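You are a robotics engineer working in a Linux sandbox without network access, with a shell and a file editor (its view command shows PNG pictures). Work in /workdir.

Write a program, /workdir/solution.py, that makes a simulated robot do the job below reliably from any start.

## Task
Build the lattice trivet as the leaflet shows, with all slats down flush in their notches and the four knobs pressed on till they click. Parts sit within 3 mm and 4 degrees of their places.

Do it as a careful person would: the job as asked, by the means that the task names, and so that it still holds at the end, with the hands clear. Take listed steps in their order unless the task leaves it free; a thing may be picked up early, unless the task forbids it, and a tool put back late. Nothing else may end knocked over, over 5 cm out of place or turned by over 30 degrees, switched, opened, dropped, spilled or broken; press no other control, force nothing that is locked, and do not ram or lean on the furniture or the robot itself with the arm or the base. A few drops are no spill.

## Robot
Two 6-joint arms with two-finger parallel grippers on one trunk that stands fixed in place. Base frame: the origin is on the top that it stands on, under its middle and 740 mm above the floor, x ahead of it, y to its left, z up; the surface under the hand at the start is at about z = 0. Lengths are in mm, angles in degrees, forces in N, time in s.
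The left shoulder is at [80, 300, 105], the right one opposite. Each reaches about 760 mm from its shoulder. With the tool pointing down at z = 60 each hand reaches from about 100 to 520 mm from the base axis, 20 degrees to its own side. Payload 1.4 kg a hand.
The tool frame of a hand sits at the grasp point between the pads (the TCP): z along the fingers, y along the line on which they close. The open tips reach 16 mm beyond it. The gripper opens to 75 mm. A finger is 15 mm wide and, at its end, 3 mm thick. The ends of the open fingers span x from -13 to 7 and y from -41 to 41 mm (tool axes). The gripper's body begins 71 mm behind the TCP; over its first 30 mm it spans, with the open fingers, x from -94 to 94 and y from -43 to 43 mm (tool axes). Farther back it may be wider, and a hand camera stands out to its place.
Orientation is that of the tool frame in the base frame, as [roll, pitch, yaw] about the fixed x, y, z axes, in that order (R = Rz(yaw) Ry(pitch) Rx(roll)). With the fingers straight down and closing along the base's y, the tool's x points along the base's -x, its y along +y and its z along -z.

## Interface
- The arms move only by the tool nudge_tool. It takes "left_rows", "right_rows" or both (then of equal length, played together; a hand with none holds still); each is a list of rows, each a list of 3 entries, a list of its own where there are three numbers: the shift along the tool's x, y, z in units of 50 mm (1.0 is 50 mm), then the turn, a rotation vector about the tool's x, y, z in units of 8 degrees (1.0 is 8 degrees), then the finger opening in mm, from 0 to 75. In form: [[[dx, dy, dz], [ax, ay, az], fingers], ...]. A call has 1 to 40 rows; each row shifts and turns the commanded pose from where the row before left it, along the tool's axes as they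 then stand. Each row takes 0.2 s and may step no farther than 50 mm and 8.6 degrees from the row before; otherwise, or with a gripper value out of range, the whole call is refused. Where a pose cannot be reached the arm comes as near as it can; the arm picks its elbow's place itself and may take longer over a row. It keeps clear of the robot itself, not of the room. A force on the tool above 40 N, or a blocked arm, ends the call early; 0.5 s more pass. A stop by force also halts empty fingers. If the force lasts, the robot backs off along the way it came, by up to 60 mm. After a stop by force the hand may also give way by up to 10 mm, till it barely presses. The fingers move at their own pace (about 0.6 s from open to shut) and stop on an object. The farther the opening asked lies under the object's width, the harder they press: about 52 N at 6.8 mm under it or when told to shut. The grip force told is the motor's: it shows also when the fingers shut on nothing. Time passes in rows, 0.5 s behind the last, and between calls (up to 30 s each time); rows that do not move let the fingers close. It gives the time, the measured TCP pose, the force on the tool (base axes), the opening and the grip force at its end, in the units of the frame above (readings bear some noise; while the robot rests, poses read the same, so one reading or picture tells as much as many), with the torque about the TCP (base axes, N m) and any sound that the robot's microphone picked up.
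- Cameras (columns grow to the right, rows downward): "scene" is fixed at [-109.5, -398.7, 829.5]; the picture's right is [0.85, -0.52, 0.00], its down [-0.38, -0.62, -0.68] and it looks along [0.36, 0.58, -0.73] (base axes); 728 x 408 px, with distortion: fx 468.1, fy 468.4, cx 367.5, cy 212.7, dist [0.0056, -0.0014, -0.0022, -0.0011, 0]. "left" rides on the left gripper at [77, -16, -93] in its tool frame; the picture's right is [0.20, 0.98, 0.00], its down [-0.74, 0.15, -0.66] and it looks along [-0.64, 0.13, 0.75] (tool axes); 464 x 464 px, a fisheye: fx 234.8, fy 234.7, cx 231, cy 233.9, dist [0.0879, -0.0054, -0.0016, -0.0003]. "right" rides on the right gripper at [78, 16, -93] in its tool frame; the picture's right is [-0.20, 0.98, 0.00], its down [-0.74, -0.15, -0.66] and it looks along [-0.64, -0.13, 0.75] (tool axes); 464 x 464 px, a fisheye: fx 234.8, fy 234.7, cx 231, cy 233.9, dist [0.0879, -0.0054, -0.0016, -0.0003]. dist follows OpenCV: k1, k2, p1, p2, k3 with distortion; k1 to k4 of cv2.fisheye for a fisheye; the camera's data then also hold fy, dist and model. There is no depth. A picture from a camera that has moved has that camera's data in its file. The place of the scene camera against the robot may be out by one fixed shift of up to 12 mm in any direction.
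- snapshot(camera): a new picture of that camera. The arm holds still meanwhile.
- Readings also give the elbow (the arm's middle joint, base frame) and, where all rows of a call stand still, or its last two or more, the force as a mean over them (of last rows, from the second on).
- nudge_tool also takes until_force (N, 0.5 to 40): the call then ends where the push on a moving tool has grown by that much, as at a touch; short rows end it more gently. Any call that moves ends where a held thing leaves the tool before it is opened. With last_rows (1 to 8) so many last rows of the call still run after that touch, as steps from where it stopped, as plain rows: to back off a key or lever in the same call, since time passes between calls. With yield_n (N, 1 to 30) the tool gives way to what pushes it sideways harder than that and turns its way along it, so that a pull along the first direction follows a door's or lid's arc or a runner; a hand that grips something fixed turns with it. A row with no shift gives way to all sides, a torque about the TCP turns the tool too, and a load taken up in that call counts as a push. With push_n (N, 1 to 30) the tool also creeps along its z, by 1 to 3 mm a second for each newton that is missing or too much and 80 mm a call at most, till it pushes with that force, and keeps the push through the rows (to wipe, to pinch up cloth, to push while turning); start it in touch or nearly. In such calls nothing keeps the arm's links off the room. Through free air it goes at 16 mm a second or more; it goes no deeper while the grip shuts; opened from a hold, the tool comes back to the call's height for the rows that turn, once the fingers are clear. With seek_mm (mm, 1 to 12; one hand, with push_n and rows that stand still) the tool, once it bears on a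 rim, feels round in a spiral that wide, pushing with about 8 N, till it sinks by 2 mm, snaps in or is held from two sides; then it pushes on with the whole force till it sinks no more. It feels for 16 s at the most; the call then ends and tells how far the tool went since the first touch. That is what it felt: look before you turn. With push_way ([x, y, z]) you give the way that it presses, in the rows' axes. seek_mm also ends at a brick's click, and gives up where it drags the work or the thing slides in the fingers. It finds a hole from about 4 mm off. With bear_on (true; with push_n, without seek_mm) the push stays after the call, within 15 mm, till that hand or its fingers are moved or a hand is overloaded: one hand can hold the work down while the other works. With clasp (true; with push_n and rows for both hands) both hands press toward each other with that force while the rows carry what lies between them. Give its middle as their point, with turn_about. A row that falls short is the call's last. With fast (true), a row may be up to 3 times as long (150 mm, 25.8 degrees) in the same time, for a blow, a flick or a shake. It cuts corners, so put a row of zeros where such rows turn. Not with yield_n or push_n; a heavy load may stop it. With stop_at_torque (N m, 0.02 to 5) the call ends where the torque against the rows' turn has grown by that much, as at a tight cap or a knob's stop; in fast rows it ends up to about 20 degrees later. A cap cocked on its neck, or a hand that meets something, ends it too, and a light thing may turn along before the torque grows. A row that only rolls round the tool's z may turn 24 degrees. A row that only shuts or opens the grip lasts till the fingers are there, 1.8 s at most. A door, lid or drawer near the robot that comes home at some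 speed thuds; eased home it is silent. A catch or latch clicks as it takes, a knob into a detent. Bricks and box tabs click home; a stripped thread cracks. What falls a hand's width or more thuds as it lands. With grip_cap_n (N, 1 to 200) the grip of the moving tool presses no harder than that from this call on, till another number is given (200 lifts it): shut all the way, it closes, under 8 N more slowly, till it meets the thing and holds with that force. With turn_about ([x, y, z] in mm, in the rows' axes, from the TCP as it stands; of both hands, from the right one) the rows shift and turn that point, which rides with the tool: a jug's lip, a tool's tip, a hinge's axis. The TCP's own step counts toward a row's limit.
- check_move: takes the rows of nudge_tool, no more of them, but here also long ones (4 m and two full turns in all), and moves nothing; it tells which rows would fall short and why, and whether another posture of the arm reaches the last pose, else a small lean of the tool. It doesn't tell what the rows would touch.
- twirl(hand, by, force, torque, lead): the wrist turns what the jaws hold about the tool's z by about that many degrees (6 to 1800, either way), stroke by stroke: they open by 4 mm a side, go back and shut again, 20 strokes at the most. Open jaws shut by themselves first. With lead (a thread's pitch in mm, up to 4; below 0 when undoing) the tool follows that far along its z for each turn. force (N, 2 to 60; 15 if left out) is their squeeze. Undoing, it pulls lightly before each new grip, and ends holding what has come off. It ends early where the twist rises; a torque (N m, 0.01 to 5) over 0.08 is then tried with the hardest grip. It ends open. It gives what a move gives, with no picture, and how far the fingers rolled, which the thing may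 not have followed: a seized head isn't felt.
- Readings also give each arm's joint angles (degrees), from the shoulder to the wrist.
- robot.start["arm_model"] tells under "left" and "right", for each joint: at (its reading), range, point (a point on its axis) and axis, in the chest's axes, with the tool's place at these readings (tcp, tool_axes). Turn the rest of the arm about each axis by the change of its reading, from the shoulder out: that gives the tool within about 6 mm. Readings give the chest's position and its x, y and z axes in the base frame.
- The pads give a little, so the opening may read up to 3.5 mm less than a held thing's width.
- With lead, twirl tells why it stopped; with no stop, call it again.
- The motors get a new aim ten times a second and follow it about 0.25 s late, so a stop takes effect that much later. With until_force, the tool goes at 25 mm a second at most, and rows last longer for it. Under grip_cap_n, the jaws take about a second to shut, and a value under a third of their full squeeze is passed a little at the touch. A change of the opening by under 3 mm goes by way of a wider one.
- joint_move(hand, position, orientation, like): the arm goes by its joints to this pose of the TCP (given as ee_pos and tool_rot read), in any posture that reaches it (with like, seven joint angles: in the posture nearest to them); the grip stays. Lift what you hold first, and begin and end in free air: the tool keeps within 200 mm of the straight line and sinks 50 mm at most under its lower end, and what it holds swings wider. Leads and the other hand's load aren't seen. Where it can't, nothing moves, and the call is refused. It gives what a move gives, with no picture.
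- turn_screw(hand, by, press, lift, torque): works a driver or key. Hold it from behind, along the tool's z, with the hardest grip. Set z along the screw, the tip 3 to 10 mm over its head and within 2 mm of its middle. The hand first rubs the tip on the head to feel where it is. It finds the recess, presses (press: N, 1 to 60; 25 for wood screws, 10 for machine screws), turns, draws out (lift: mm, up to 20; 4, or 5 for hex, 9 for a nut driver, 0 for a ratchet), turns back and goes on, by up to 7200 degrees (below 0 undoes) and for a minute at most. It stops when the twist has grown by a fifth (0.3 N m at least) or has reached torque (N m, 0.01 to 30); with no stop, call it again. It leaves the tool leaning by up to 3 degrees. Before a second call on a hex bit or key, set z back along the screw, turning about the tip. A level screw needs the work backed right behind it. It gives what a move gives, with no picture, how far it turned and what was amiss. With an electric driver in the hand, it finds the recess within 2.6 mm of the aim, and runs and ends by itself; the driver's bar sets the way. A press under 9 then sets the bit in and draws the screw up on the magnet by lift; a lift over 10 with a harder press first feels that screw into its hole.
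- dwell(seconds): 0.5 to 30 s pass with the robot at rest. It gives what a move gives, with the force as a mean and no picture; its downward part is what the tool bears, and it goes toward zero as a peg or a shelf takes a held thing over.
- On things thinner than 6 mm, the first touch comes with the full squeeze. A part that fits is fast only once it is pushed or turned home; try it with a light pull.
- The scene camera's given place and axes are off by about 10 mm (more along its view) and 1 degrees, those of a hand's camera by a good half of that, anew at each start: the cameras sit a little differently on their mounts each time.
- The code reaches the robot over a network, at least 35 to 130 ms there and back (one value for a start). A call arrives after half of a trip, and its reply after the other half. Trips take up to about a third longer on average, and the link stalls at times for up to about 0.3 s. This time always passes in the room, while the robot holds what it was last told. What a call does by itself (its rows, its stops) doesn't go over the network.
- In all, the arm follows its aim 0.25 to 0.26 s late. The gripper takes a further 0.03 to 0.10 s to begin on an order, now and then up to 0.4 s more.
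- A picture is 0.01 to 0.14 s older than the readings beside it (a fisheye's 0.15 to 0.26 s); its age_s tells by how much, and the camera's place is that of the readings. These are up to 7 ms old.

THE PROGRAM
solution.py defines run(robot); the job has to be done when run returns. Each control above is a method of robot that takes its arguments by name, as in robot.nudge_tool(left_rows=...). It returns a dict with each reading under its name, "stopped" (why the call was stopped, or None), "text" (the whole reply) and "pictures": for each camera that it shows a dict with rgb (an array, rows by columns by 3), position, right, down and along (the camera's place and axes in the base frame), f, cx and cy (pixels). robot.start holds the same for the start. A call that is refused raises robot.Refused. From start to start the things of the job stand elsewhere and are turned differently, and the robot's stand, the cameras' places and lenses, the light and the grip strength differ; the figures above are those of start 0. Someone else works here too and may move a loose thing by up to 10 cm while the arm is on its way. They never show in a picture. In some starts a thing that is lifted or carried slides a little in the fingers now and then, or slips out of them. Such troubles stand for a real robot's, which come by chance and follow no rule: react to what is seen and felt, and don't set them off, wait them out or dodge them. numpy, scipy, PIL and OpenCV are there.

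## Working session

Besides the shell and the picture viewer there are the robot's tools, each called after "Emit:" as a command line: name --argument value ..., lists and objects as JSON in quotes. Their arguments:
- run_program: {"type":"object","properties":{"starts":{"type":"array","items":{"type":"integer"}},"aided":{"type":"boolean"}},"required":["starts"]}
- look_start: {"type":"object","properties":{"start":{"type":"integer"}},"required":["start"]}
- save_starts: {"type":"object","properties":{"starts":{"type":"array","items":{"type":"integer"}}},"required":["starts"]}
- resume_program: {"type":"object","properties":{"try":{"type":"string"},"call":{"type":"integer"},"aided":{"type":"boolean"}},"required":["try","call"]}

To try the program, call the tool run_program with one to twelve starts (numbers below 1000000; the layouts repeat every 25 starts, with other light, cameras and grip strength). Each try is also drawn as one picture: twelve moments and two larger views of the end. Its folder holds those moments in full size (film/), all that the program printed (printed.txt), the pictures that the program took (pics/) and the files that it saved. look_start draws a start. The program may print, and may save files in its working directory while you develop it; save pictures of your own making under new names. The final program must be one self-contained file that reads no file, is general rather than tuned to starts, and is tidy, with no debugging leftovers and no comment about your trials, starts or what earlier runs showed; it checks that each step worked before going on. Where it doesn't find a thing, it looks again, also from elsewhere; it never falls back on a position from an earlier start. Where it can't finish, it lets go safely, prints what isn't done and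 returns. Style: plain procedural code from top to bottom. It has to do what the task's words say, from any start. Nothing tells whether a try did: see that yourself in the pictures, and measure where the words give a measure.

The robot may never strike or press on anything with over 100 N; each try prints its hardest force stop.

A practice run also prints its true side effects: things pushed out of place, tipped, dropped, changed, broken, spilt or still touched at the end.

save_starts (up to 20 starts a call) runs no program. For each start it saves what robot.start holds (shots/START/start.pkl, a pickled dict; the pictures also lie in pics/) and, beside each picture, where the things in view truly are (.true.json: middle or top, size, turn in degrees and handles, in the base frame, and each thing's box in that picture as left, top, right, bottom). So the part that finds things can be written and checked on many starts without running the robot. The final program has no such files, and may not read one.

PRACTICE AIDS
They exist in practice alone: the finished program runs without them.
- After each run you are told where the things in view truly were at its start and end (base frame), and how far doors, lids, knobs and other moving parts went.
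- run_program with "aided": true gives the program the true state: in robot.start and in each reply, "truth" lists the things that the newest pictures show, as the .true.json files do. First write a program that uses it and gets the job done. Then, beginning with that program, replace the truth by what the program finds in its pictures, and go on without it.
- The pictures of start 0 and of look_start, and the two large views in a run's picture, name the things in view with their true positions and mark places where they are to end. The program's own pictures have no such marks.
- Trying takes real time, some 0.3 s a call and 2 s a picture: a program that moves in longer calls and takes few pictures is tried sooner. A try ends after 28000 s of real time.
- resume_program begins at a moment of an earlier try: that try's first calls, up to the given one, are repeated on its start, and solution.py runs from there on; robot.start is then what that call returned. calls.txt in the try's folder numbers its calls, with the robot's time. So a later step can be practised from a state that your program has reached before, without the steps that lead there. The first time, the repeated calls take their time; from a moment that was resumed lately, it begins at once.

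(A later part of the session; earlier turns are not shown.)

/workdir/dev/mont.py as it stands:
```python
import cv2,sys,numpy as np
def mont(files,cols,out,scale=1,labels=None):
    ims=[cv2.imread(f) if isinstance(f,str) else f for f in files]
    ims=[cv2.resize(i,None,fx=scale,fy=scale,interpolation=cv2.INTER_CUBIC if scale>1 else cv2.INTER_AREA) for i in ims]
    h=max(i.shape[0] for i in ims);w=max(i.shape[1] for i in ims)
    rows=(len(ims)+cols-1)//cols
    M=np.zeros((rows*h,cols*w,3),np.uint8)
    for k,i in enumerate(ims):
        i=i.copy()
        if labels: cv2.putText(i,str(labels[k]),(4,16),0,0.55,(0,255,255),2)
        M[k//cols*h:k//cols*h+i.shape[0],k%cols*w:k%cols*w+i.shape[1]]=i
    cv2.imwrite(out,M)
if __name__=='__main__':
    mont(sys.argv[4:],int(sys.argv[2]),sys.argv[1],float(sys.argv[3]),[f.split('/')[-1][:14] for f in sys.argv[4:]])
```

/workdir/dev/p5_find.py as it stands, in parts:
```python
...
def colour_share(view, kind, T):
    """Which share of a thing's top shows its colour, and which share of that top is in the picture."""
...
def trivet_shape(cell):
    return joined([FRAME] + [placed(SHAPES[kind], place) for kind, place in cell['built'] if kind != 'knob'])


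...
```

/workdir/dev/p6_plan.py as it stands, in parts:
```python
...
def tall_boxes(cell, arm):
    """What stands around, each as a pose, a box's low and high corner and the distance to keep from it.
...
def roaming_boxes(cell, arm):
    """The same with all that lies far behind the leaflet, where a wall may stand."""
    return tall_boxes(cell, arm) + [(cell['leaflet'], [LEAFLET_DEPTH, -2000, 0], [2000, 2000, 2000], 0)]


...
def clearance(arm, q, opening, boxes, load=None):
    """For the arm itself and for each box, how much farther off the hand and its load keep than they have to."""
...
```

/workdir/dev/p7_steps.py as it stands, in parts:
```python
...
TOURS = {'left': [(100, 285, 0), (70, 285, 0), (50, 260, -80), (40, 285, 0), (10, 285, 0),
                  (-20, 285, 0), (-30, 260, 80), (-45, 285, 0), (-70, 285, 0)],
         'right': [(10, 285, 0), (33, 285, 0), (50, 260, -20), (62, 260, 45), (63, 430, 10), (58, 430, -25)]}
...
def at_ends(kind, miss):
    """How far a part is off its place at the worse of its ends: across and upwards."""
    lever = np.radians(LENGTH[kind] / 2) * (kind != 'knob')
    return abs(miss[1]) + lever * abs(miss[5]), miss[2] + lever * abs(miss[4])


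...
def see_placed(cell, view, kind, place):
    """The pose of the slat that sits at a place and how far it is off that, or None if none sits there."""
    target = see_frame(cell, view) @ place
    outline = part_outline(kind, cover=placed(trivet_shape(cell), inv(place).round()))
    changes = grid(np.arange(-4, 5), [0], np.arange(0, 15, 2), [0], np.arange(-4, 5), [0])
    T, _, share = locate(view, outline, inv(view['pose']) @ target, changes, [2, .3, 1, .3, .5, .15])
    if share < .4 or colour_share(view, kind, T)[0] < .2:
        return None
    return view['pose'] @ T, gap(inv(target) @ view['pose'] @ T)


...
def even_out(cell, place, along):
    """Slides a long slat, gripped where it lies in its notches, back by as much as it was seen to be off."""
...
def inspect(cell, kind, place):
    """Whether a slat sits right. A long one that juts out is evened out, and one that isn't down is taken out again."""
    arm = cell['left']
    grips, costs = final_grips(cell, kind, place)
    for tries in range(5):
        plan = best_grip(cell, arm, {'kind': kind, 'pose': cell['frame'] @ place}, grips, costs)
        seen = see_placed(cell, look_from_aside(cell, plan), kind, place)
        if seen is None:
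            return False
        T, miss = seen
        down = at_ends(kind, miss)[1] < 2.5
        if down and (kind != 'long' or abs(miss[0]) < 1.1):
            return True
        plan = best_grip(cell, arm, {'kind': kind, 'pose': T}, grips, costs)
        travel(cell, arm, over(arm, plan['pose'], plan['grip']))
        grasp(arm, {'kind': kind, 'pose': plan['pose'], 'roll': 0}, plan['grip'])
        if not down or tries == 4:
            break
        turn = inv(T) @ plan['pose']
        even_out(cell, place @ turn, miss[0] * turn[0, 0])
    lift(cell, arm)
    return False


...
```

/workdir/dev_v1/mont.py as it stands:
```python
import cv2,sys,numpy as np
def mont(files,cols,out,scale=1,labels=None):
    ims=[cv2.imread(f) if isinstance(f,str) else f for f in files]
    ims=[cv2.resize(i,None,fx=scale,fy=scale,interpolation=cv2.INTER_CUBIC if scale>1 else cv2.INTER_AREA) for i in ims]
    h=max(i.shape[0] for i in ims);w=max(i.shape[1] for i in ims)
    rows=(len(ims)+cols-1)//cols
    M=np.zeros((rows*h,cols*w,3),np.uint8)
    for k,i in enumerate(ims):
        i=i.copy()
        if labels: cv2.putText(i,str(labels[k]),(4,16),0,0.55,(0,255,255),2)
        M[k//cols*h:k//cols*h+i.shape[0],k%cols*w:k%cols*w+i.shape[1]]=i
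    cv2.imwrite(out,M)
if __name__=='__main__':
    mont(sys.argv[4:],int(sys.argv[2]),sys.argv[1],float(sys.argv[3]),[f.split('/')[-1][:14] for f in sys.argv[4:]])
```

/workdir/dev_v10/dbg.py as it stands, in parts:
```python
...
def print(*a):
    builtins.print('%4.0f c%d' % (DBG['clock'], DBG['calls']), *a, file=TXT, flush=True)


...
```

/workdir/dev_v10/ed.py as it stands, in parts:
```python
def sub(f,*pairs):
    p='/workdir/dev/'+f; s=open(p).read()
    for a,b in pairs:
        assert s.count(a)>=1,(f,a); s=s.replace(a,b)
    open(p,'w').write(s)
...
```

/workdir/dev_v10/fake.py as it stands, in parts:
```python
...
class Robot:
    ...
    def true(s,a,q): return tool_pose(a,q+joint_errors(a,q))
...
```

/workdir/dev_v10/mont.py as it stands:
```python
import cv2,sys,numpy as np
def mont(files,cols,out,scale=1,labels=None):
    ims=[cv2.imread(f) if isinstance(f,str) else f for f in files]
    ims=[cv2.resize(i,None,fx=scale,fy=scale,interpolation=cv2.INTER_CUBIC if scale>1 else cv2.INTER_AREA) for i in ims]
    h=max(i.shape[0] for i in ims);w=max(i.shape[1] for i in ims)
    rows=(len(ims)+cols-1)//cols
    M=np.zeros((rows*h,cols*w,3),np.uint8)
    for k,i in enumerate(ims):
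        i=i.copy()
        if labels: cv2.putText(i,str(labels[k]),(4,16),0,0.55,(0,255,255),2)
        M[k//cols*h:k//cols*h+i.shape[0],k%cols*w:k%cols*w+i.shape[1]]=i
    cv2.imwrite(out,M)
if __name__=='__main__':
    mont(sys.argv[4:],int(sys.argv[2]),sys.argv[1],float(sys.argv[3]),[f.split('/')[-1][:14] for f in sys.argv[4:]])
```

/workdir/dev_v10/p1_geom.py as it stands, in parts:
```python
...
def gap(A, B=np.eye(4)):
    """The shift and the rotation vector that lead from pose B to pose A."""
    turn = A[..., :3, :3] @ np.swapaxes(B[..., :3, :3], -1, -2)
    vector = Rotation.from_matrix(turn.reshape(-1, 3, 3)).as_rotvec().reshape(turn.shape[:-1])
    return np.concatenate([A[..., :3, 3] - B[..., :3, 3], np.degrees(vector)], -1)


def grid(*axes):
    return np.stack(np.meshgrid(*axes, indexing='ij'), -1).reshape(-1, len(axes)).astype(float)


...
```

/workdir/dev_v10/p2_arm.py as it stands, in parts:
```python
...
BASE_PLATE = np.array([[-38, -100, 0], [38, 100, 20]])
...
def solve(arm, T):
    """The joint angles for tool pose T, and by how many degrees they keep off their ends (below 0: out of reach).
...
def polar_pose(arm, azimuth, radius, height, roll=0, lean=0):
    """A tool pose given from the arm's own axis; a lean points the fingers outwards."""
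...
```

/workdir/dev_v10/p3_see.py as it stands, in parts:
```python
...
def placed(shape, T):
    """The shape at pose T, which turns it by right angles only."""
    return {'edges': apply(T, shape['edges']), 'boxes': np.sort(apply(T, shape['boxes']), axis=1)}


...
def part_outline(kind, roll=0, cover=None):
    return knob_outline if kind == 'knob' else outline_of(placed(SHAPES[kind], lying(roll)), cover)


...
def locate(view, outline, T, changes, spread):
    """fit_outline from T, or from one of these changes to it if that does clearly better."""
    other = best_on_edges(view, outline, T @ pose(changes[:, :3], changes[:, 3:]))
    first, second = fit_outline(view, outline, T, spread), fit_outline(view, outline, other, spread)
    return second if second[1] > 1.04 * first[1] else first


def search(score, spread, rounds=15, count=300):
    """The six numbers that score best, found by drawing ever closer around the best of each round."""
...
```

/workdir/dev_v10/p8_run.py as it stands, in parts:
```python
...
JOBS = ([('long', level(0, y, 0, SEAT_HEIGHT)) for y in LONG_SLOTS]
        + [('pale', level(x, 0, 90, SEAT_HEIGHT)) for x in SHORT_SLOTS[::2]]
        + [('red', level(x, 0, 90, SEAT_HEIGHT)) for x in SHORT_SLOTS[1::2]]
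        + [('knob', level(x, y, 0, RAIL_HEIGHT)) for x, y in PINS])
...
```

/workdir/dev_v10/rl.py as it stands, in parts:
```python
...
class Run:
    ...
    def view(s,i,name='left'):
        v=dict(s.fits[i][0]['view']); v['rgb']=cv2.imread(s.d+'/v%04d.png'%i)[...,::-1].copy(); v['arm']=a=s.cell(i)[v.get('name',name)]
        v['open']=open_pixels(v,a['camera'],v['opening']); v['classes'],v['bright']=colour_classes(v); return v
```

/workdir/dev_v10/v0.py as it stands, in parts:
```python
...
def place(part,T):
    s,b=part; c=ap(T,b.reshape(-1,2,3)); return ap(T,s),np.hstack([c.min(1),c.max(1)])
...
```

```bash
cd /workdir; export OMP_NUM_THREADS=1 OPENBLAS_NUM_THREADS=1; cat dev/rl.py | head -70; cat > dev/t73.py <<'E'
exec(open('dev/rl.py').read())
o,p=pickle.load(open('/tmp/held.pkl','rb'))
r=None; res={}
for e in p[::2]:
    if r is None or r.d!='runs/'+e['run']: r=Run(e['run'])
    cell=[x for x in r.states if x['id']==e['id']][0]['cell']; view=r.view(e['id']); kind,place=e['kind'],e['place']
    f=r.fits[e['id']]; F=f[1] if f[1]['hits']>1.04*f[0]['hits'] else f[0]
    i=[k for k,(a,b) in enumerate(JOBS) if a==kind and norm(b[:3,3]-place[:3,3])<1][0]
    if JOBS[i+1][0]!=kind: continue
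    cell=dict(cell,built=cell['built']+[JOBS[i]]); place=JOBS[i+1][1]
    target=F['T']@place
    outline = part_outline(kind, cover=placed(trivet_shape(cell), inv(place).round()))
    changes = grid(np.arange(-4,5), [0], np.arange(0, 15, 2), [0], np.arange(-4, 5), [0])
    T,hits,share=locate(view,outline,target,changes,[2, .3, 1, .3, .5, .15])
    res.setdefault(kind,[]).append((share,colour_share(view,kind,T)[0]))
for k,v in res.items():
    a=np.array(v); print(k,len(a),np.sort(a[:,0])[-5:].round(2),np.sort(a[:,1])[-5:].round(2))
E
time python3 dev/t73.py
```

```text
# load a run's views
exec(open('dev/env.py').read())
class Run:
    def __init__(s,d):
        s.d='runs/'+d; s.LOG=pickle.load(open(s.d+'/log.pkl','rb'))
        s.states=[e for t,e in s.LOG if t=='state']; s.fits={}
        for t,e in s.LOG:
            if t=='fit': s.fits.setdefault(e['view']['id'],[]).append(e)
    def cell(s,i):
        c=[e for e in s.states if e['id']<=i]; return (c[-1] if c else s.states[0])['cell']
    def view(s,i,name='left'):
        v=dict(s.fits[i][0]['view']); v['rgb']=cv2.imread(s.d+'/v%04d.png'%i)[...,::-1].copy(); v['arm']=a=s.cell(i)[v.get('name',name)]
        v['open']=open_pixels(v,a['camera'],v['opening']); v['classes'],v['bright']=colour_classes(v); return v
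long 105 [0.23 0.23 0.25 0.25 0.26] [0.09 0.09 0.09 0.12 0.13]
pale 60 [0.41 0.42 0.42 0.43 0.43] [0.29 0.3  0.3  0.3  0.35]
red 30 [0.4  0.4  0.41 0.43 0.44] [0.01 0.01 0.01 0.01 0.05]
real	0m30.727s
user	0m29.349s
sys	0m0.794s
```

```bash
cd /workdir; export OMP_NUM_THREADS=1 OPENBLAS_NUM_THREADS=1; python3 - <<'E'
import sys; sys.path.insert(0,'/workdir/dev'); from ed import *
sub('p7_steps.py',
('''    """The pose of the slat that sits at a place and how far it is off that, or None if none sits there."""''',
 '''    """The pose of the slat at a place, whether it is down and how far it is off along that; None if no slat is there."""'''),
('''    if share < .4 or colour_share(view, kind, T)[0] < .2:
        return None
    return view['pose'] @ T, gap(inv(target) @ view['pose'] @ T)
''','''    if share + colour_share(view, kind, T)[0] < .9:
        return None
    miss = gap(inv(target) @ view['pose'] @ T)
    return view['pose'] @ T, share > .4 and at_ends(kind, miss)[1] < 2.5, miss[0]
'''),
('''        T, miss = seen
        down = at_ends(kind, miss)[1] < 2.5
        if down and (kind != 'long' or abs(miss[0]) < 1.1):''','''        T, down, along = seen
        if down and (kind != 'long' or abs(along) < 1.1):'''),
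('''even_out(cell, place @ turn, miss[0] * turn[0, 0])''','''even_out(cell, place @ turn, along * turn[0, 0])'''))
E
grep -n "stopped\|cut short" runs/037_start713/log.txt | head; grep -h "cut short" runs/03*/log.txt runs/02[6-9]*/log.txt 2>/dev/null | sed 's/.*cut short//' | sed 's/[0-9.]\+/N/g' | sort | uniq -c; python3 - <<'E'
exec(open('dev/rl.py').read())
r=Run('037_start713'); c=r.cell(300)
print(c['right']['point'][0],c['left']['point'][0],c['frame'][:3,3],c['leaflet'][:3,3],BASE_PLATE)
E
sed -n 1,60p dev/p2_arm.py
```

```text
855: 658 c432    KEYS {'stopped in row 26 (right hand)': 'the force on the tool passed its limit at 45 N (the readings are from after the ', 'stops so far': '1, the hardest at 45 N'}
856: 658 c432    STOP stopped in row 26 (right hand): the force on the tool passed its limit at 45 N (the readings are from after the stop); the commanded pose is now the measured one
857: 659 c433 follow TROUBLE the move was cut short: stopped in row 26 (right hand): the force on the tool passed its limit at 45 N (the readings are from after the stop); the commanded pose is now the measured one
858: 659 c433 travel TROUBLE the move was cut short: stopped in row 26 (right hand): the force on the tool passed its limit at 45 N (the readings are from after the stop); the commanded pose is now the measured one
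859: 659 c433 red part: the move was cut short: stopped in row 26 (right hand): the force on the tool passed its limit at 45 N (the readings are from after the stop); the commanded pose is now the measured one
861: 661 c435    KEYS {'stopped in row 7 (right hand)': 'the force on the tool passed its limit at 45 N (the readings are from after the '}
862: 661 c435    STOP stopped in row 7 (right hand): the force on the tool passed its limit at 45 N (the readings are from after the stop); the commanded pose is now the measured one
863: 662 c436 follow TROUBLE the move was cut short: stopped in row 7 (right hand): the force on the tool passed its limit at 45 N (the readings are from after the stop); the commanded pose is now the measured one
864: 662 c436 travel TROUBLE the move was cut short: stopped in row 7 (right hand): the force on the tool passed its limit at 45 N (the readings are from after the stop); the commanded pose is now the measured one
865: 662 c436 red part: the move was cut short: stopped in row 7 (right hand): the force on the tool passed its limit at 45 N (the readings are from after the stop); the commanded pose is now the measured one
     30 : stopped in row N (left hand): the held thing left the tool; the commanded pose is now the measured one
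     14 : stopped in row N (right hand): the force on the tool passed its limit at N N (the readings are from after the stop); the commanded pose is now the measured one
[  60.1 -300.1   64.2] [ 60.1 299.9  64.2] [337.3  197.91   0.  ] [438. -56.   0.] [[ -38 -100    0]
 [  38  100   20]]
# ---------------------------------------------------------------- arm model

JOINTS = [0, 1, 3, 4, 5, 6]
HOME = np.array([0., 0, 90, 0, 90, 0])
FOLDED = np.array([0., -30, 75, 80, 90, 0])
TIP = 16
FINGER_Z = np.array([16., 8, -4, -12, -25, -50])
FINGER_THICKNESS = np.array([2.5, 4.1, 6.1, 7.8, 13.2, 23.6])
FINGER_FRONT = 7
FINGER_BACK = np.array([-3.9, -11.4, -21, -26, -35, -55])
CAMERA_PLACE = {'left': [77, -16, -93], 'right': [77, 16, -93]}
BASE_PLATE = np.array([[-38, -100, 0], [38, 100, 20]])
HAND_BALLS = np.array([[88., -22, -109, 24], [72, -20, -110, 28], [0, 57, -49, 15], [0, -57, -49, 15], [4, 45, -2, 10], [4, -45, -2, 10]])
UPPER_ARM_BALLS = np.array([[-14., 0, -7, 49], [6, 0, 35, 28], [-3, 0, 56, 31], [-4, 0, 100, 28], [-4, 0, 135, 27], [-4, 0, 170, 30]])


def make_arm(robot, name):
    """The arm's model, restated for the posture HOME, in which all its axes lie along those of the base."""
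    start = robot.start
    model, chest = start['arm_model'][name], np.array(start['chest position'])
    given = {'home': np.array(model['at'])[JOINTS], 'point': np.array(model['point'])[JOINTS] + chest,
             'axis': np.array(model['axis'])[JOINTS], 'tool': pose_of_axes(model['tcp'] + chest, model['tool_axes'])}
    moves = links(given, HOME)
    points, tool = apply(moves, given['point'][:, None])[:, 0], tool_pose(given, HOME)
    points[:, 1] = tool[1, 3] = points[0, 1]
    points[5, 2] = points[3, 2]
    arm = {'robot': robot, 'name': name, 'home': HOME, 'range': np.array(model['range'])[JOINTS] + [.4, -.4], 'point': points,
           'axis': np.round(moves[:, :3, :3] @ given['axis'][..., None])[..., 0], 'tool': pose(tool[:3, 3], [0, 90, 0]),
           'errors': np.zeros(9), 'shift': np.zeros(3), 'lag': np.array([[.5, .7, .9, .7, .7, .7]] * 2),
           'known': False, 'tours': 0, 'opening': 75, 'load': None, 'clicked': False, 'sent to': [], 'unlucky': []}
    take_reading(arm, start)
    arm['aim'] = arm['read']
    arm['goal'] = arm['q']
    arm['camera'] = arm['given camera'] = inv(arm['read']) @ given_camera(start['pictures'][name])
    return arm


def given_camera(picture):
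    return pose_of_axes(picture['position'], [picture['right'], picture['down'], picture['along']])


def links(arm, q):
    """How each link has moved from the posture in which the model is given."""
    moves = pose(arm['point'], (q - arm['home'])[..., None] * arm['axis']) @ pose(-arm['point'])
    for i in range(1, 6):
        moves[..., i, :, :] = moves[..., i - 1, :, :] @ moves[..., i, :, :]
    return moves


def tool_pose(arm, q):
    return links(arm, q)[..., 5, :, :] @ arm['tool']


def jacobian(arm, q):
    """How the tool shifts and turns for a degree of each joint."""
    moves = links(arm, q)
    tcp = (moves[..., 5, :, :] @ arm['tool'])[..., None, :3, 3]
    axes = (moves[..., :3, :3] @ arm['axis'][..., None])[..., 0]
    points = apply(moves, arm['point'][:, None])[..., 0, :]
    return np.swapaxes(np.concatenate([np.radians(np.cross(axes, tcp - points)), axes], -1), -1, -2)
```

```bash
cd /workdir; python3 - <<'E'
import json,glob,re
import numpy as np
seen={}
for d in sorted(glob.glob('shots/*'),key=lambda s:int(s.split('/')[1])):
    n=int(d.split('/')[1])
    if n%25 in seen: continue
    things={}
    for f in glob.glob(d+'/pics/*.true.json')+glob.glob(d+'/*.true.json'):
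        j=json.load(open(f))
        for t in (j if isinstance(j,list) else j.get('things',[])):
            things[t.get('name')]=t
    seen[n%25]=things
print(json.dumps(list(seen[13].values())[0])[:400])
for k,th in seen.items():
    s=''
    for n,t in th.items():
        if not re.search('slat|knob|frame|leaflet',n):
            p=t.get('middle') or t.get('top')
            s+=' %s(%d,%d)'%(n[:10],p[0],p[1])
    print(k,s)
E
```

```text
{"name": "trivet frame", "centre": [335.0, 194.0, 18.0], "size": [250.0, 200.0, 36.0], "yaw": -127.0, "tilt": 0, "foot_top_z": [0.0, 36.0], "box": [-53, -56, 320, 229]}Traceback (most recent call last):
  File "<stdin>", line 19, in <module>
TypeError: 'NoneType' object is not subscriptable
```

```bash
cd /workdir; grep -c "cut short.*force" runs/0[23]*/log.txt | grep -v ":0"; python3 - <<'E'
import json,glob,re
import numpy as np
seen={}
for d in sorted(glob.glob('shots/*'),key=lambda s:int(s.split('/')[1])):
    n=int(d.split('/')[1])
    if n%25 in seen: continue
    things={}
    for f in glob.glob(d+'/pics/*.true.json')+glob.glob(d+'/*.true.json'):
        j=json.load(open(f))
        for t in (j if isinstance(j,list) else j.get('things',[])):
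            things[t.get('name')]=t
    seen[n%25]=things
for k,th in sorted(seen.items()):
    s=''; ymin=1e9
    for n,t in th.items():
        p=t['centre']
        if not re.search('slat|knob|frame|leaflet|brush',n) or 'jar' in n:
            s+=' %s(%d,%d,h%d)'%(n[:12],p[0],p[1],t['foot_top_z'][1])
        elif re.search('slat|knob',n):
            y=p[1]-abs(np.sin(np.radians(t['yaw'])))*t['size'][0]/2
            if y<ymin: ymin=y; w='%s(%d,%d,%d)'%(n[:10],p[0],p[1],t['yaw'])
    print(k,s,'| ymin %d'%ymin,w)
E
```

```text
runs/020_start39/log.txt:2
runs/032_start402/log.txt:8
runs/037_start713/log.txt:6
0  tall glass(618,-279,h150) | ymin -36 short slat(258,-28,-5)
1  | ymin -117 short slat(214,-39,-52)
2  | ymin -67 short slat(177,3,-45)
3  tall glass(618,-279,h150) | ymin -24 short slat(280,-23,-1)
4  | ymin -67 short slat(177,3,-45)
5  tall glass(618,-379,h150) | ymin -128 short slat(230,-127,1)
6  tall glass(618,-279,h150) | ymin -37 short slat(260,-36,1)
7  tall glass(618,-279,h150) | ymin -23 short slat(273,-23,0)
8  tall glass(618,-329,h150) | ymin -73 short slat(273,-73,0)
9  tall glass(618,-379,h150) | ymin -123 short slat(273,-123,0)
10  tall glass(618,-379,h150) | ymin -128 short slat(309,-125,-2)
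11  tall glass(618,-279,h150) | ymin -23 short slat(273,-23,0)
12  tall glass(618,-279,h150) | ymin -28 short slat(238,-23,-3)
13  | ymin -93 short slat(190,-23,-45)
14  tall glass(618,-329,h150) | ymin -77 short slat(263,-74,2)
15  tall glass(618,-379,h150) | ymin -126 short slat(259,-125,-1)
16  | ymin -68 short slat(175,9,-51)
17  tall glass(618,-279,h150) | ymin -23 short slat(273,-23,0)
18  tall glass(618,-379,h150) | ymin -141 short slat(308,-131,-6)
19  tall glass(618,-329,h150) | ymin -85 short slat(314,-80,3)
20  | ymin -72 short slat(179,-2,-45)
21  | ymin -129 short slat(244,-128,-1)
22  tall glass(240,-422,h150) | ymin -69 short slat(185,6,-49)
23  | ymin -34 short slat(141,36,-45)
24  | ymin -109 short slat(191,-36,-47)
```

```bash
cd /workdir; grep -n "part:" runs/032_start402/log.txt | cut -c1-150; grep -n "STOP" runs/032_start402/log.txt | cut -c1-100 | head -3; n=$(grep -n "STOP.*force" runs/032_start402/log.txt | head -1 | cut -d: -f1); sed -n "$((n-14)),$((n+1))p" runs/032_start402/log.txt | cut -c1-210; ls runs/037_start713 | grep -v png | head -20; sed -n 835,900p runs/037_start713/log.txt | cut -c1-200
```

```text
632: 424 c261 long part: the move was cut short: stopped in row 11 (left hand): the held thing left the tool; the commanded pose is now the measured o
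641: 428 c266 long part: no long part is in sight and within reach
692: 497 c312 long part: no long part is in sight and within reach
747: 568 c355 long part: no long part is in sight and within reach
830: 659 c409 long part: no long part is in sight and within reach
894: 742 c459 long part: no long part is in sight and within reach
948: 810 c502 long part: no long part is in sight and within reach
1031: 899 c556 long part: no long part is in sight and within reach
1078: 969 c601 long part: no long part is in sight and within reach
1133:1038 c644 long part: no long part is in sight and within reach
1191:1115 c693 long part: no long part is in sight and within reach
1253:1202 c744 long part: no long part is in sight and within reach
1308:1270 c787 long part: no long part is in sight and within reach
628: 423 c260    STOP stopped in row 11 (left hand): the held thing left the tool; the commanded pos
731: 557 c345    STOP stopped in row 11 (right hand): the force on the tool passed its limit at 40 N
932: 798 c492    STOP stopped in row 11 (right hand): the force on the tool passed its limit at 40 N
 544 c341       fit v329 n2224 hits 1070 share 0.77 [ 0.01  0.74 -1.78  0.22 -0.15 -0.01]
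 544 c341       fit v329 n2224 hits 1067 share 0.76 [-0.29  3.92  4.52  0.14  0.11 -0.01]
 544 c341       fit v332 n2267 hits 1575 share 0.75 [-0.57  0.3  -0.56 -0.07  0.04 -0.05]
 544 c341       fit v332 n2267 hits 1578 share 0.75 [-0.22  0.65  1.12 -0.42 -0.51  0.26]
 544 c341       fit v335 n2218 hits 1562 share 0.79 [-0.39  0.11 -0.6   0.29 -0.08  0.08]
 544 c341       fit v335 n2218 hits 1561 share 0.79 [-0.26  0.99  2.03 -0.86  0.39 -0.41]
 544 c341       fit v338 n2130 hits 1388 share 0.75 [-0.8   0.3   0.33 -0.07  0.29 -0.01]
 544 c341       fit v338 n2130 hits 1387 share 0.75 [ 1.2   0.28  0.26 -0.54  0.13  0.02]
 544 c341       fit v341 n2288 hits 1399 share 0.79 [-1.48 -0.03 -0.39 -0.02  0.51  0.11]
 544 c341       fit v341 n2288 hits 1399 share 0.79 [ 0.91  2.01  2.26  0.   -0.68  0.21]
 544 c341    parts p(228,10,140)0.88 p(192,-5,135)0.80 p(155,-22,140)0.68 r(260,50,138)1.00 r(140,-112,120)0.91 k(542,232,0)1.08 k(628,302,0)1.08 k(688,302,0)1.04 k(700,355,0)1.00 cpu 0.4
 544 c341 KNOWN left [ 0.01  0.09 -0.94 -2.25 -0.44 -1.01 -0.24  0.16 -0.09] cam [ 0.56 -0.52 12.16 -0.79  0.12 -0.14] frame (356,181,48) leaflet (566,96,-36) cpu 6.3
 554 c343    move 16 z375 miss [-2.53  0.19  4.28 -0.06 -1.08  0.62] F [-0.6, 0.9, 1.1] w 74.6
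 557 c345    KEYS {'stopped in row 11 (right hand)': 'the force on the tool passed its limit at 40 N (the readings are from after the ', 'stops so far': '1, the hardest at 40 N'}
 557 c345    STOP stopped in row 11 (right hand): the force on the tool passed its limit at 40 N (the readings are from after the stop); the commanded pose is now the measured one
 558 c346 follow TROUBLE the move was cut short: stopped in row 11 (right hand): the force on the tool passed its limit at 40 N (the readings are from after the stop); the commanded pose is now the measured one
calls.txt
film
log.pkl
log.txt
pics
printed.txt
solution.py
 641 c413    KEYS {'left hand would fall short': "row 15, 16, 17, 18, 19, 20, 21 (row 15: the arm would meet the robot's body; sho"}
 641 c414    check: the arm would meet the robot's body; short by 7.0 mm and 0.0 degrees; no clear posture reaches the last pose from here; it does with the tool turned by [-3.0, 10.0, -10.0] degrees 
 641 c415    check: the arm would meet the robot's body; short by 8.0 mm and 0.0 degrees; no clear posture reaches the last pose from here; it does with the tool turned by [-3.0, 10.0, -10.0] degrees 
 641 c416    check: the arm would meet the robot's body; short by 7.0 mm and 0.0 degrees; no clear posture reaches the last pose from here; it does with the tool turned by [-3.0, 10.0, -10.0] degrees 
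 641 c417    check: the arm would meet the robot's body; short by 8.0 mm and 0.0 degrees; no clear posture reaches the last pose from here; it does with the tool turned by [-3.0, 10.0, -10.0] degrees 
 641 c418    check: the arm would meet the robot's body; short by 8.0 mm and 0.0 degrees; no clear posture reaches the last pose from here; it does with the tool turned by [-3.0, 10.0, -10.0] degrees 
 641 c419    check: the arm would meet the robot's body; short by 8.0 mm and 0.0 degrees; no clear posture reaches the last pose from here; it does with the tool turned by [-3.0, 10.0, -10.0] degrees 
 641 c420    check: the arm would meet the robot's body; short by 7.0 mm and 0.0 degrees; no clear posture reaches the last pose from here; it does with the tool turned by [-3.0, 10.0, -10.0] degrees 
 641 c421    check: the arm would meet the robot's body; short by 8.0 mm and 0.0 degrees; no clear posture reaches the last pose from here; it does with the tool turned by [-3.0, 10.0, -10.0] degrees 
 641 c422    check: the arm would meet the robot's body; short by 7.0 mm and 0.0 degrees; no clear posture reaches the last pose from here; it does with the tool turned by [-3.0, 10.0, -10.0] degrees 
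 641 c423    check: the arm would meet the robot's body; short by 8.0 mm and 0.0 degrees; no clear posture reaches the last pose from here; it does with the tool turned by [-3.0, 10.0, -10.0] degrees 
 641 c424    check: the arm would meet the robot's body; short by 8.0 mm and 0.0 degrees; no clear posture reaches the last pose from here; it does with the tool turned by [-3.0, 10.0, -10.0] degrees 
 641 c425    check: the arm would meet the robot's body; short by 8.0 mm and 0.0 degrees; no clear posture reaches the last pose from here; it does with the tool turned by [-3.0, 10.0, -10.0] degrees 
 641 c426    check: the arm would meet the robot's body; short by 8.0 mm and 0.0 degrees; no clear posture reaches the last pose from here; it does with the tool turned by [-3.0, 10.0, -10.0] degrees 
 641 c427    check: the arm would meet the robot's body; short by 8.0 mm and 0.0 degrees; no clear posture reaches the last pose from here; it does with the tool turned by [-3.0, 10.0, -10.0] degrees 
 641 c428    check: the arm would meet the robot's body; short by 7.0 mm and 0.0 degrees; no clear posture reaches the last pose from here; it does with the tool turned by [-3.0, 10.0, -10.0] degrees 
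 641 c428 travel TROUBLE there is no free way
 641 c428 red part: there is no free way
 641 c428 PLAN red right (158,-262,-75) x80/l20 cost 61 False cpu 0.1
 652 c430    move 16 z376 miss [-1.15 -0.22 -0.83  0.07  0.1   0.03] F [0.3, 0.6, 1.9] w 27.9
 658 c432    KEYS {'stopped in row 26 (right hand)': 'the force on the tool passed its limit at 45 N (the readings are from after the ', 'stops so far': '1, the hardest at 45 N'}
 658 c432    STOP stopped in row 26 (right hand): the force on the tool passed its limit at 45 N (the readings are from after the stop); the commanded pose is now the measured one
 659 c433 follow TROUBLE the move was cut short: stopped in row 26 (right hand): the force on the tool passed its limit at 45 N (the readings are from after the stop); the commanded pose is now the me
 659 c433 travel TROUBLE the move was cut short: stopped in row 26 (right hand): the force on the tool passed its limit at 45 N (the readings are from after the stop); the commanded pose is now the me
 659 c433 red part: the move was cut short: stopped in row 26 (right hand): the force on the tool passed its limit at 45 N (the readings are from after the stop); the commanded pose is now the measure
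 659 c433 PLAN red right (158,-262,-75) x80/l20 cost 71 False cpu 0.1
 661 c435    KEYS {'stopped in row 7 (right hand)': 'the force on the tool passed its limit at 45 N (the readings are from after the '}
 661 c435    STOP stopped in row 7 (right hand): the force on the tool passed its limit at 45 N (the readings are from after the stop); the commanded pose is now the measured one
 662 c436 follow TROUBLE the move was cut short: stopped in row 7 (right hand): the force on the tool passed its limit at 45 N (the readings are from after the stop); the commanded pose is now the mea
 662 c436 travel TROUBLE the move was cut short: stopped in row 7 (right hand): the force on the tool passed its limit at 45 N (the readings are from after the stop); the commanded pose is now the mea
 662 c436 red part: the move was cut short: stopped in row 7 (right hand): the force on the tool passed its limit at 45 N (the readings are from after the stop); the commanded pose is now the measured
 669 c438    move 29 z376 miss [ 2.72 -1.08 -1.01 -0.2   0.49 -0.49] F [0.6, 1.1, -0.9] w 28.7
 675 c440    move 21 z150 miss [-1.58 -0.18  0.47 -0.07  0.15  0.43] F [0.6, 0.8, 1.1] w 74.5
 678 c443    move 9 z150 miss [-1.16  0.99 -2.13 -0.54  0.46 -0.07] F [1.6, 2.4, 0.4] w 74.5
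 684 c446    move 19 z150 miss [-1.54 -0.88 -0.05 -0.1   0.32 -0.12] F [-0.4, -0.2, -1.4] w 74.5
 688 c449    move 14 z150 miss [-0.92 -0.19  1.55  0.08 -0.13 -0.07] F [0.6, 0.9, 1.1] w 74.5
 692 c452    move 9 z150 miss [-2.21 -1.21 -0.11 -0.45  0.08 -0.67] F [0.3, 0.2, 0.7] w 74.5
 695 c455    move 9 z150 miss [-4.67 -0.46  0.07 -0.42  0.42 -0.67] F [-2.2, 0.6, -1.3] w 74.5
 699 c458    move 14 z150 miss [-1.64 -0.71 -1.13 -0.32  0.5   0.01] F [2.3, -0.7, 1.4] w 74.5
 704 c461    move 18 z150 miss [-3.91 -0.07  0.47 -0.08  0.4  -0.07] F [-0.1, 0.9, 0.7] w 74.5
 708 c464    move 8 z150 miss [-4.17  2.62  1.36 -0.04  0.45  0.03] F [-0.7, 4.1, -3.0] w 74.5
 708 c465       fit v453 n2777 hits 826 share 0.38 [-1.02 -1.42 -2.37  0.63 -0.52 -0.04]
 708 c465       fit v453 n2785 hits 1667 share 0.78 [ 1.37  1.89  2.29 -0.14 -1.24  0.3 ]
 708 c465       fit v456 n2751 hits 1893 share 0.74 [-1.54  4.27  0.16  0.09 -0.17  0.14]
 708 c465       fit v456 n2751 hits 1889 share 0.74 [ 0.27  0.84  1.51 -0.62  0.08  0.16]
 708 c465       fit v459 n2796 hits 1721 share 0.70 [-3.93  2.89  0.21 -0.27  0.16 -0.15]
 708 c465       fit v459 n2796 hits 1721 share 0.70 [-0.79  0.93  1.76 -0.19 -0.3   0.25]
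 708 c465       fit v462 n2701 hits 1949 share 0.75 [-3.08  3.12  0.75 -0.12  0.1  -0.06]
 708 c465       fit v462 n2701 hits 1953 share 0.75 [ 0.95  0.51 -0.34 -0.88 -0.24  0.03]
 708 c465       fit v465 n2784 hits 1271 share 0.72 [-5.16  3.21  0.37 -0.05  0.5  -0.02]
 708 c465       fit v465 n2784 hits 1269 share 0.72 [-1.11  3.53  4.76  0.67 -0.88  0.4 ]
 708 c465       fit v453 n2785 hits 1664 share 0.78 [ 1.71  1.88 -3.01  0.45 -0.38 -0.01]
 708 c465       fit v453 n2785 hits 1673 share 0.79 [ 1.2   1.85  2.36 -0.13 -0.8   0.21]
 708 c465       fit v456 n2751 hits 1888 share 0.74 [ 1.24  0.92 -0.46  0.22 -0.15  0.19]
 708 c465       fit v456 n2751 hits 1898 share 0.75 [ 0.2   1.2   2.03 -0.19 -0.55  0.12]
 708 c465       fit v459 n2796 hits 1724 share 0.71 [-1.07 -0.4  -0.47 -0.17  0.19 -0.11]
 708 c465       fit v459 n2796 hits 1710 share 0.70 [ 0.11  0.87  1.7  -0.28  0.03  0.15]
 708 c465       fit v462 n2701 hits 1946 share 0.75 [-0.11 -0.01  0.23  0.    0.06 -0.01]
 708 c465       fit v462 n2701 hits 1955 share 0.75 [ 0.96  0.51 -0.34 -0.86 -0.25  0.03]
 708 c465       fit v465 n2784 hits 1273 share 0.72 [-1.93  0.2   0.05  0.05  0.41  0.02]
 708 c465       fit v465 n2784 hits 1276 share 0.72 [-0.76  3.36  4.69  0.82 -1.14  0.44]
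 708 c465    parts r(152,-250,108)0.97 k(548,172,0)1.13 k(650,228,0)1.08 k(645,308,0)1.04 k(730,288,0)1.00 cpu 0.1
 708 c465 KNOWN left [ 0.12  0.38 -0.74  0.09  2.42 -2.15  0.24 -0.1  -0.01] cam [11.78 -0.69 -7.36 -0.48  0.01 -0.29] frame (338,200,53) leaflet (438,-56,-42) cpu 6.3
 708 c465 PLAN red right (152,-250,108) x40/l20 cost 65 False cpu 0.1
 718 c467    move 17 z376 miss [-3.03  0.18  2.46  0.05 -0.35 -0.09] F [-0.7, 2.3, 2.7] w 74.5
 718 c468    check:  the arm would meet the robot's body; short by 8.0 mm and 0.0 degrees; no clear posture reaches the last pose from here; it does with the tool turned by [-13.0, 7.0, -2.0] degrees 
```

```bash
cd /workdir; grep -n -A3 "^TOURS" runs/032_start402/solution.py; grep -n "change = \[" runs/032_start402/solution.py; grep -n "PLAN red" runs/037_start713/log.txt | cut -c1-120; ls runs/037_start713/film; cat dev/ends.py | head -30
```

```text
1246:TOURS = {'left': [(100, 285, 0), (70, 285, 0), (50, 260, -80), (40, 285, 0), (10, 285, 0),
1247-                  (-20, 285, 0), (-30, 260, 80), (-45, 285, 0), (-70, 285, 0)],
1248-         'right': [(10, 285, 0), (33, 285, 0), (50, 260, -20), (62, 260, 45), (63, 430, 10), (58, 430, -25)]}
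1249-
1286:    change = [(0, 0, 0), (-14, 75, 0), (7, -40, 0)][arm['tours'] % 3]
650: 476 c290 PLAN red left (248,55,-45) x-35/l0 cost 1 True cpu 0.1
659: 480 c293 PLAN red left (242,55,-43) x-35/l0 cost -25 True cpu 0.1
710: 514 c315 PLAN red left (155,-152,-72) x-34/l-15 cost 11 True cpu 0.0
717: 518 c318 PLAN red left (155,-151,-73) x-34/l-15 cost -16 True cpu 0.0
727: 524 c322 PLAN red left (160,-168,-72) x-79/l-12 cost 49 False cpu 0.1
763: 566 c350 PLAN red right (152,-252,108) x80/l4 cost 51 False cpu 0.0
781: 594 c367 PLAN red right (158,-262,105) x80/l20 cost 59 False cpu 0.0
833: 641 c412 PLAN red left (158,-262,-75) x-79/l-44 cost 59 False cpu 0.0
853: 641 c428 PLAN red right (158,-262,-75) x80/l20 cost 61 False cpu 0.1
860: 659 c433 PLAN red right (158,-262,-75) x80/l20 cost 71 False cpu 0.1
898: 708 c465 PLAN red right (152,-250,108) x40/l20 cost 65 False cpu 0.1
918: 718 c483 PLAN red right (152,-250,108) x80/l-4 cost 69 False cpu 0.1
925: 725 c486 PLAN red right (153,-238,107) x80/l4 cost 28 False cpu 0.1
955: 754 c502 PLAN red left (258,-2,-28) x-35/l0 cost 2 True cpu 0.1
965: 767 c507 PLAN red left (257,-9,-27) x-35/l0 cost -24 True cpu 0.1
00_0s.png
01_45s.png
02_91s.png
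03_131s.png
04_187s.png
05_264s.png
06_371s.png
07_514s.png
08_713s.png
09_834s.png
10_975s.png
11_1118s.png
import sys,glob; sys.path.insert(0,'dev')
from mont import mont
ds=sorted(glob.glob('runs/%s_start*'%sys.argv[1]))
fs=[sorted(glob.glob(d+'/pics/*_left.png'),key=lambda f:int(f.split('/')[-1].split('_')[0]))[-1] for d in ds]
mont(fs,4,'dev/a.png',float(sys.argv[2]) if len(sys.argv)>2 else .9,[d.split('start')[1] for d in ds])
```

```bash
cd /workdir; grep -n "KNOWN\|STOP" runs/032_start402/log.txt | cut -c1-60; sed -n 729,746p runs/032_start402/log.txt | cut -c1-140; grep -n "^ *34[3-7]\b" runs/032_start402/calls.txt | cut -c1-300; ls runs/032_start402/film; python3 - <<'E'
import pickle
L=pickle.load(open('runs/032_start402/log.pkl','rb'))
from collections import Counter
print(Counter(t for t,e in L))
E
```

```text
41:  47 c31 KNOWN left [ 0.01  0.31 -1.19 -2.02 -0.24 -0.9  
628: 423 c260    STOP stopped in row 11 (left hand): the hel
665: 467 c292 KNOWN left [ 0.01  0.01 -0.86 -2.06 -0.29 -0.9
691: 497 c312 KNOWN right [-0.03  0.36 -1.18 -1.75 -1.81 -2.
728: 544 c341 KNOWN left [ 0.01  0.09 -0.94 -2.25 -0.44 -1.0
731: 557 c345    STOP stopped in row 11 (right hand): the fo
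746: 568 c355 KNOWN right [-0.43  0.32 -1.27 -1.68 -1.67 -2.
783: 614 c384 KNOWN left [ 0.01  0.12 -0.97 -2.29 -0.39 -1.0
804: 645 c404 KNOWN right [-0.43  0.5  -1.16 -1.64 -1.78 -3.
853: 698 c434 KNOWN left [ 0.01 -0.1  -0.73 -2.24 -0.35 -1.0
878: 728 c454 KNOWN right [-0.16  0.49 -1.3  -1.68 -1.79 -3.
930: 786 c488 KNOWN left [ 0.01  0.11 -0.98 -2.31 -0.52 -1.1
932: 798 c492    STOP stopped in row 11 (right hand): the fo
947: 810 c502 KNOWN right [-0.39  0.4  -1.29 -1.55 -1.83 -3.
984: 855 c531 KNOWN left [ 0.01  0.12 -1.05 -2.31 -0.4  -1.0
1005: 886 c551 KNOWN right [-0.62  0.59 -1.19 -1.61 -1.83 -3
1054: 939 c581 KNOWN left [ 0.01 -0.09 -0.84 -2.19 -0.35 -1.
1077: 969 c601 KNOWN right [ 0.17  0.54 -1.2  -1.82 -1.82 -3
1114:1015 c630 KNOWN left [ 0.    0.09 -0.98 -2.36 -0.52 -1.
1117:1027 c634    STOP stopped in row 12 (right hand): the f
1132:1038 c644 KNOWN right [-0.14  0.38 -1.12 -1.6  -1.85 -3
1169:1084 c673 KNOWN left [ 0.    0.13 -1.06 -2.32 -0.38 -0.
1190:1115 c693 KNOWN right [ 0.2   0.57 -1.1  -1.63 -1.78 -3
1214:1158 c719 KNOWN left [ 0.   -0.11 -0.84 -2.14 -0.35 -0.
1237:1187 c739 KNOWN right [ 0.88  0.66 -1.33 -1.66 -1.82 -3
1289:1246 c773 KNOWN left [-0.    0.1  -1.   -2.31 -0.48 -0.
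1292:1258 c777    STOP stopped in row 9 (right hand): the fo
1307:1270 c787 KNOWN right [ 0.71  0.59 -1.33 -1.6  -1.83 -3
 554 c343    move 16 z375 miss [-2.53  0.19  4.28 -0.06 -1.08  0.62] F [-0.6, 0.9, 1.1] w 74.6
 557 c345    KEYS {'stopped in row 11 (right hand)': 'the force on the tool passed its limit at 40 N (the readings are from after the ', 'st
 557 c345    STOP stopped in row 11 (right hand): the force on the tool passed its limit at 40 N (the readings are from after the stop); the
 558 c346 follow TROUBLE the move was cut short: stopped in row 11 (right hand): the force on the tool passed its limit at 40 N (the reading
 558 c346 travel TROUBLE the move was cut short: stopped in row 11 (right hand): the force on the tool passed its limit at 40 N (the reading
 561 c348    move 9 z150 miss [-0.84  0.71 -0.65  0.3   0.37  0.05] F [1.1, -0.2, 0.8] w 74.9
 564 c351    move 7 z150 miss [ 0.2   0.64 -1.07  0.03  0.33 -0.18] F [1.9, 0.5, 0.2] w 74.9
 568 c354    move 15 z150 miss [-0.16  0.56 -1.91  0.01  0.27 -0.22] F [-0.8, -0.9, 0.1] w 74.9
 568 c355       fit v352 n2221 hits 1276 share 0.70 [-0.5   1.21 -1.98  0.18  0.3   0.43]
 568 c355       fit v352 n2254 hits 715 share 0.38 [ 7.44  1.42 -4.76 -0.59 -3.11 -1.49]
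 568 c355       fit v355 n2216 hits 1002 share 0.73 [ 1.16  0.28  0.91  0.14 -0.21  0.23]
 568 c355       fit v355 n2217 hits 1024 share 0.73 [ 1.14 -1.79  9.33 -0.94 -4.49 -1.  ]
 568 c355       fit v352 n2221 hits 1275 share 0.70 [-1.09  0.49 -1.21 -0.02  0.23  0.06]
 568 c355       fit v352 n2259 hits 789 share 0.43 [ 3.12  0.26 -0.15 -0.13 -1.18 -0.26]
 568 c355       fit v355 n2216 hits 999 share 0.73 [ 1.01 -0.3   2.27 -0.01 -0.35 -0.14]
 568 c355       fit v355 n2217 hits 1017 share 0.73 [ 6.82 -4.71  3.61 -4.   -4.83 -2.34]
 568 c355    parts p(155,-15,140)0.73 p(192,2,135)0.67 p(230,18,138)0.49 r(142,-112,120)0.91 r(258,58,140)0.73 k(688,302,0)1.04 k(628,302,0)
 568 c355 KNOWN right [-0.43  0.32 -1.27 -1.68 -1.67 -2.99 -0.49  0.4   0.16] cam [ 0.75  3.16 -9.    0.25  0.08  0.1 ] frame (356,181,48) l
343:343 554.3 s nudge_tool
344:344 554.4 s check_move
345:345 557.1 s nudge_tool
346:346 557.8 s joint_move
347:347 557.9 s check_move
00_0s.png
01_44s.png
02_96s.png
03_138s.png
04_201s.png
05_284s.png
06_438s.png
07_614s.png
08_763s.png
09_899s.png
10_1112s.png
11_1283s.png
Counter({'fit': 694, 'move': 299, 'truth': 253, 'state': 100, 'start': 1})
```

```bash
cd /workdir; python3 - <<'E'
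exec(open('dev/rl.py').read())
r=Run('032_start402')
ms=[e for t,e in r.LOG if t=='move']
print(ms[0].keys())
for t,e in r.LOG:
    if t=='move' and 340<=e.get('call',0)<=350: print({k:(np.round(v,0).tolist() if isinstance(v,np.ndarray) and v.size<8 else (np.round(v[:3,3]) if isinstance(v,np.ndarray) and v.shape==(4,4) else (v if not isinstance(v,np.ndarray) else v.shape))) for k,v in e.items()})
tr=[e for t,e in r.LOG if t=='truth']
print(type(tr[0]), tr[0].keys() if isinstance(tr[0],dict) else tr[0][:1])
names={}
for e in tr:
    for x in (e['truth'] if isinstance(e,dict) else e[-1]):
        if not any(w in x['name'] for w in ('slat','knob')): names.setdefault(x['name'],[]).append((x['centre'],x['size'],x['yaw']))
for k,v in names.items(): print(k,v[0],v[-1][0])
E
grep -n "def tour" -A16 runs/032_start402/solution.py
```

```text
dict_keys(['id', 'arm', 'path', 'q', 'lag', 'free'])
<class 'dict'> dict_keys(['id', 'things'])
1283:def tour(cell, arm):
1284-    """Pictures from all round an arm's base, each time from other places."""
1285-    fold(cell, other_arm(cell, arm))
1286-    change = [(0, 0, 0), (-14, 75, 0), (7, -40, 0)][arm['tours'] % 3]
1287-    arm['tours'] += 1
1288-    arm['opening'], views = 75, []
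1289-    for azimuth, radius, roll in np.add(TOURS[arm['name']], change):
1290-        T = polar_pose(arm, azimuth, radius, 150, roll, np.interp(radius, [285, 335], [0, 14]))
1291-        q, spare = solve(arm, T)
1292-        if spare > 0 and clearance(arm, q, 75, tall_boxes(cell, arm)).min() > 18:
1293-            with suppress(Trouble):
1294-                travel(cell, arm, T)
1295-                views.append(snapshot(arm))
1296-    return views
1297-
1298-
1299-def survey(cell, arm):Traceback (most recent call last):
  File "<stdin>", line 11, in <module>
KeyError: 'truth'
```

```bash
cd /workdir; python3 - <<'E'
exec(open('dev/rl.py').read())
r=Run('032_start402')
tr=[e for t,e in r.LOG if t=='truth']
names={}
for e in tr:
    for x in e['things']:
        if not any(w in x['name'] for w in ('slat','knob')): names.setdefault(x['name'],[]).append((x['centre'],x['size'],x['yaw']))
for k,v in names.items(): print(k,v[0],v[-1][0])
c=r.cell(341); a=c['right']
for azimuth, radius, roll in np.add(TOURS['right'], (-14,75,0)):
    T = polar_pose(a, azimuth, radius, 150, roll, np.interp(radius, [285, 335], [0, 14]))
    q,s=solve(a,T); print(azimuth,radius,T[:3,3].round(),round(s,1),clearance(a,q,75,tall_boxes(c,a)).min().round(),clearance(a,q,75,roaming_boxes(c,a)).min().round())
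E
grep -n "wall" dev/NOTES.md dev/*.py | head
```

```text
trivet frame ([344.0, 180.0, 18.0], [250.0, 200.0, 36.0], -132.0) [342.0, 182.0, 18.0]
art brush ([258.0, -416.0, 125.0], [225.0, 9.0, 10.0], -20.0) [261.0, -429.0, 126.0]
leaflet ([629.0, 38.0, 133.0], [420.0, 193.0, 265.0], -126.0) [629.0, 38.0, 133.0]
tall glass ([240.0, -422.0, 75.0], [64.0, 62.0, 150.0], -115.0) [240.0, -422.0, 75.0]
-4 360 [ 421. -330.  150.] 15.4 134.0 -43.0
19 360 [ 402. -187.  150.] 15.4 60.0 60.0
36 335 [ 332. -108.  150.] 17.1 103.0 103.0
48 335 [286. -56. 150.] 17.9 149.0 149.0
49 505 [393.  77. 150.] -17.2 125.0 125.0
44 505 [425.  46. 150.] -15.7 87.0 87.0
dev/p6_plan.py:44:    """The same with all that lies far behind the leaflet, where a wall may stand."""
dev/t20.py:7:    t=time.process_time(); w=time.time(); r=f(); print('%-16s cpu %.2f wall %.2f'%(name,time.process_time()-t,time.time()-w)); return r
```

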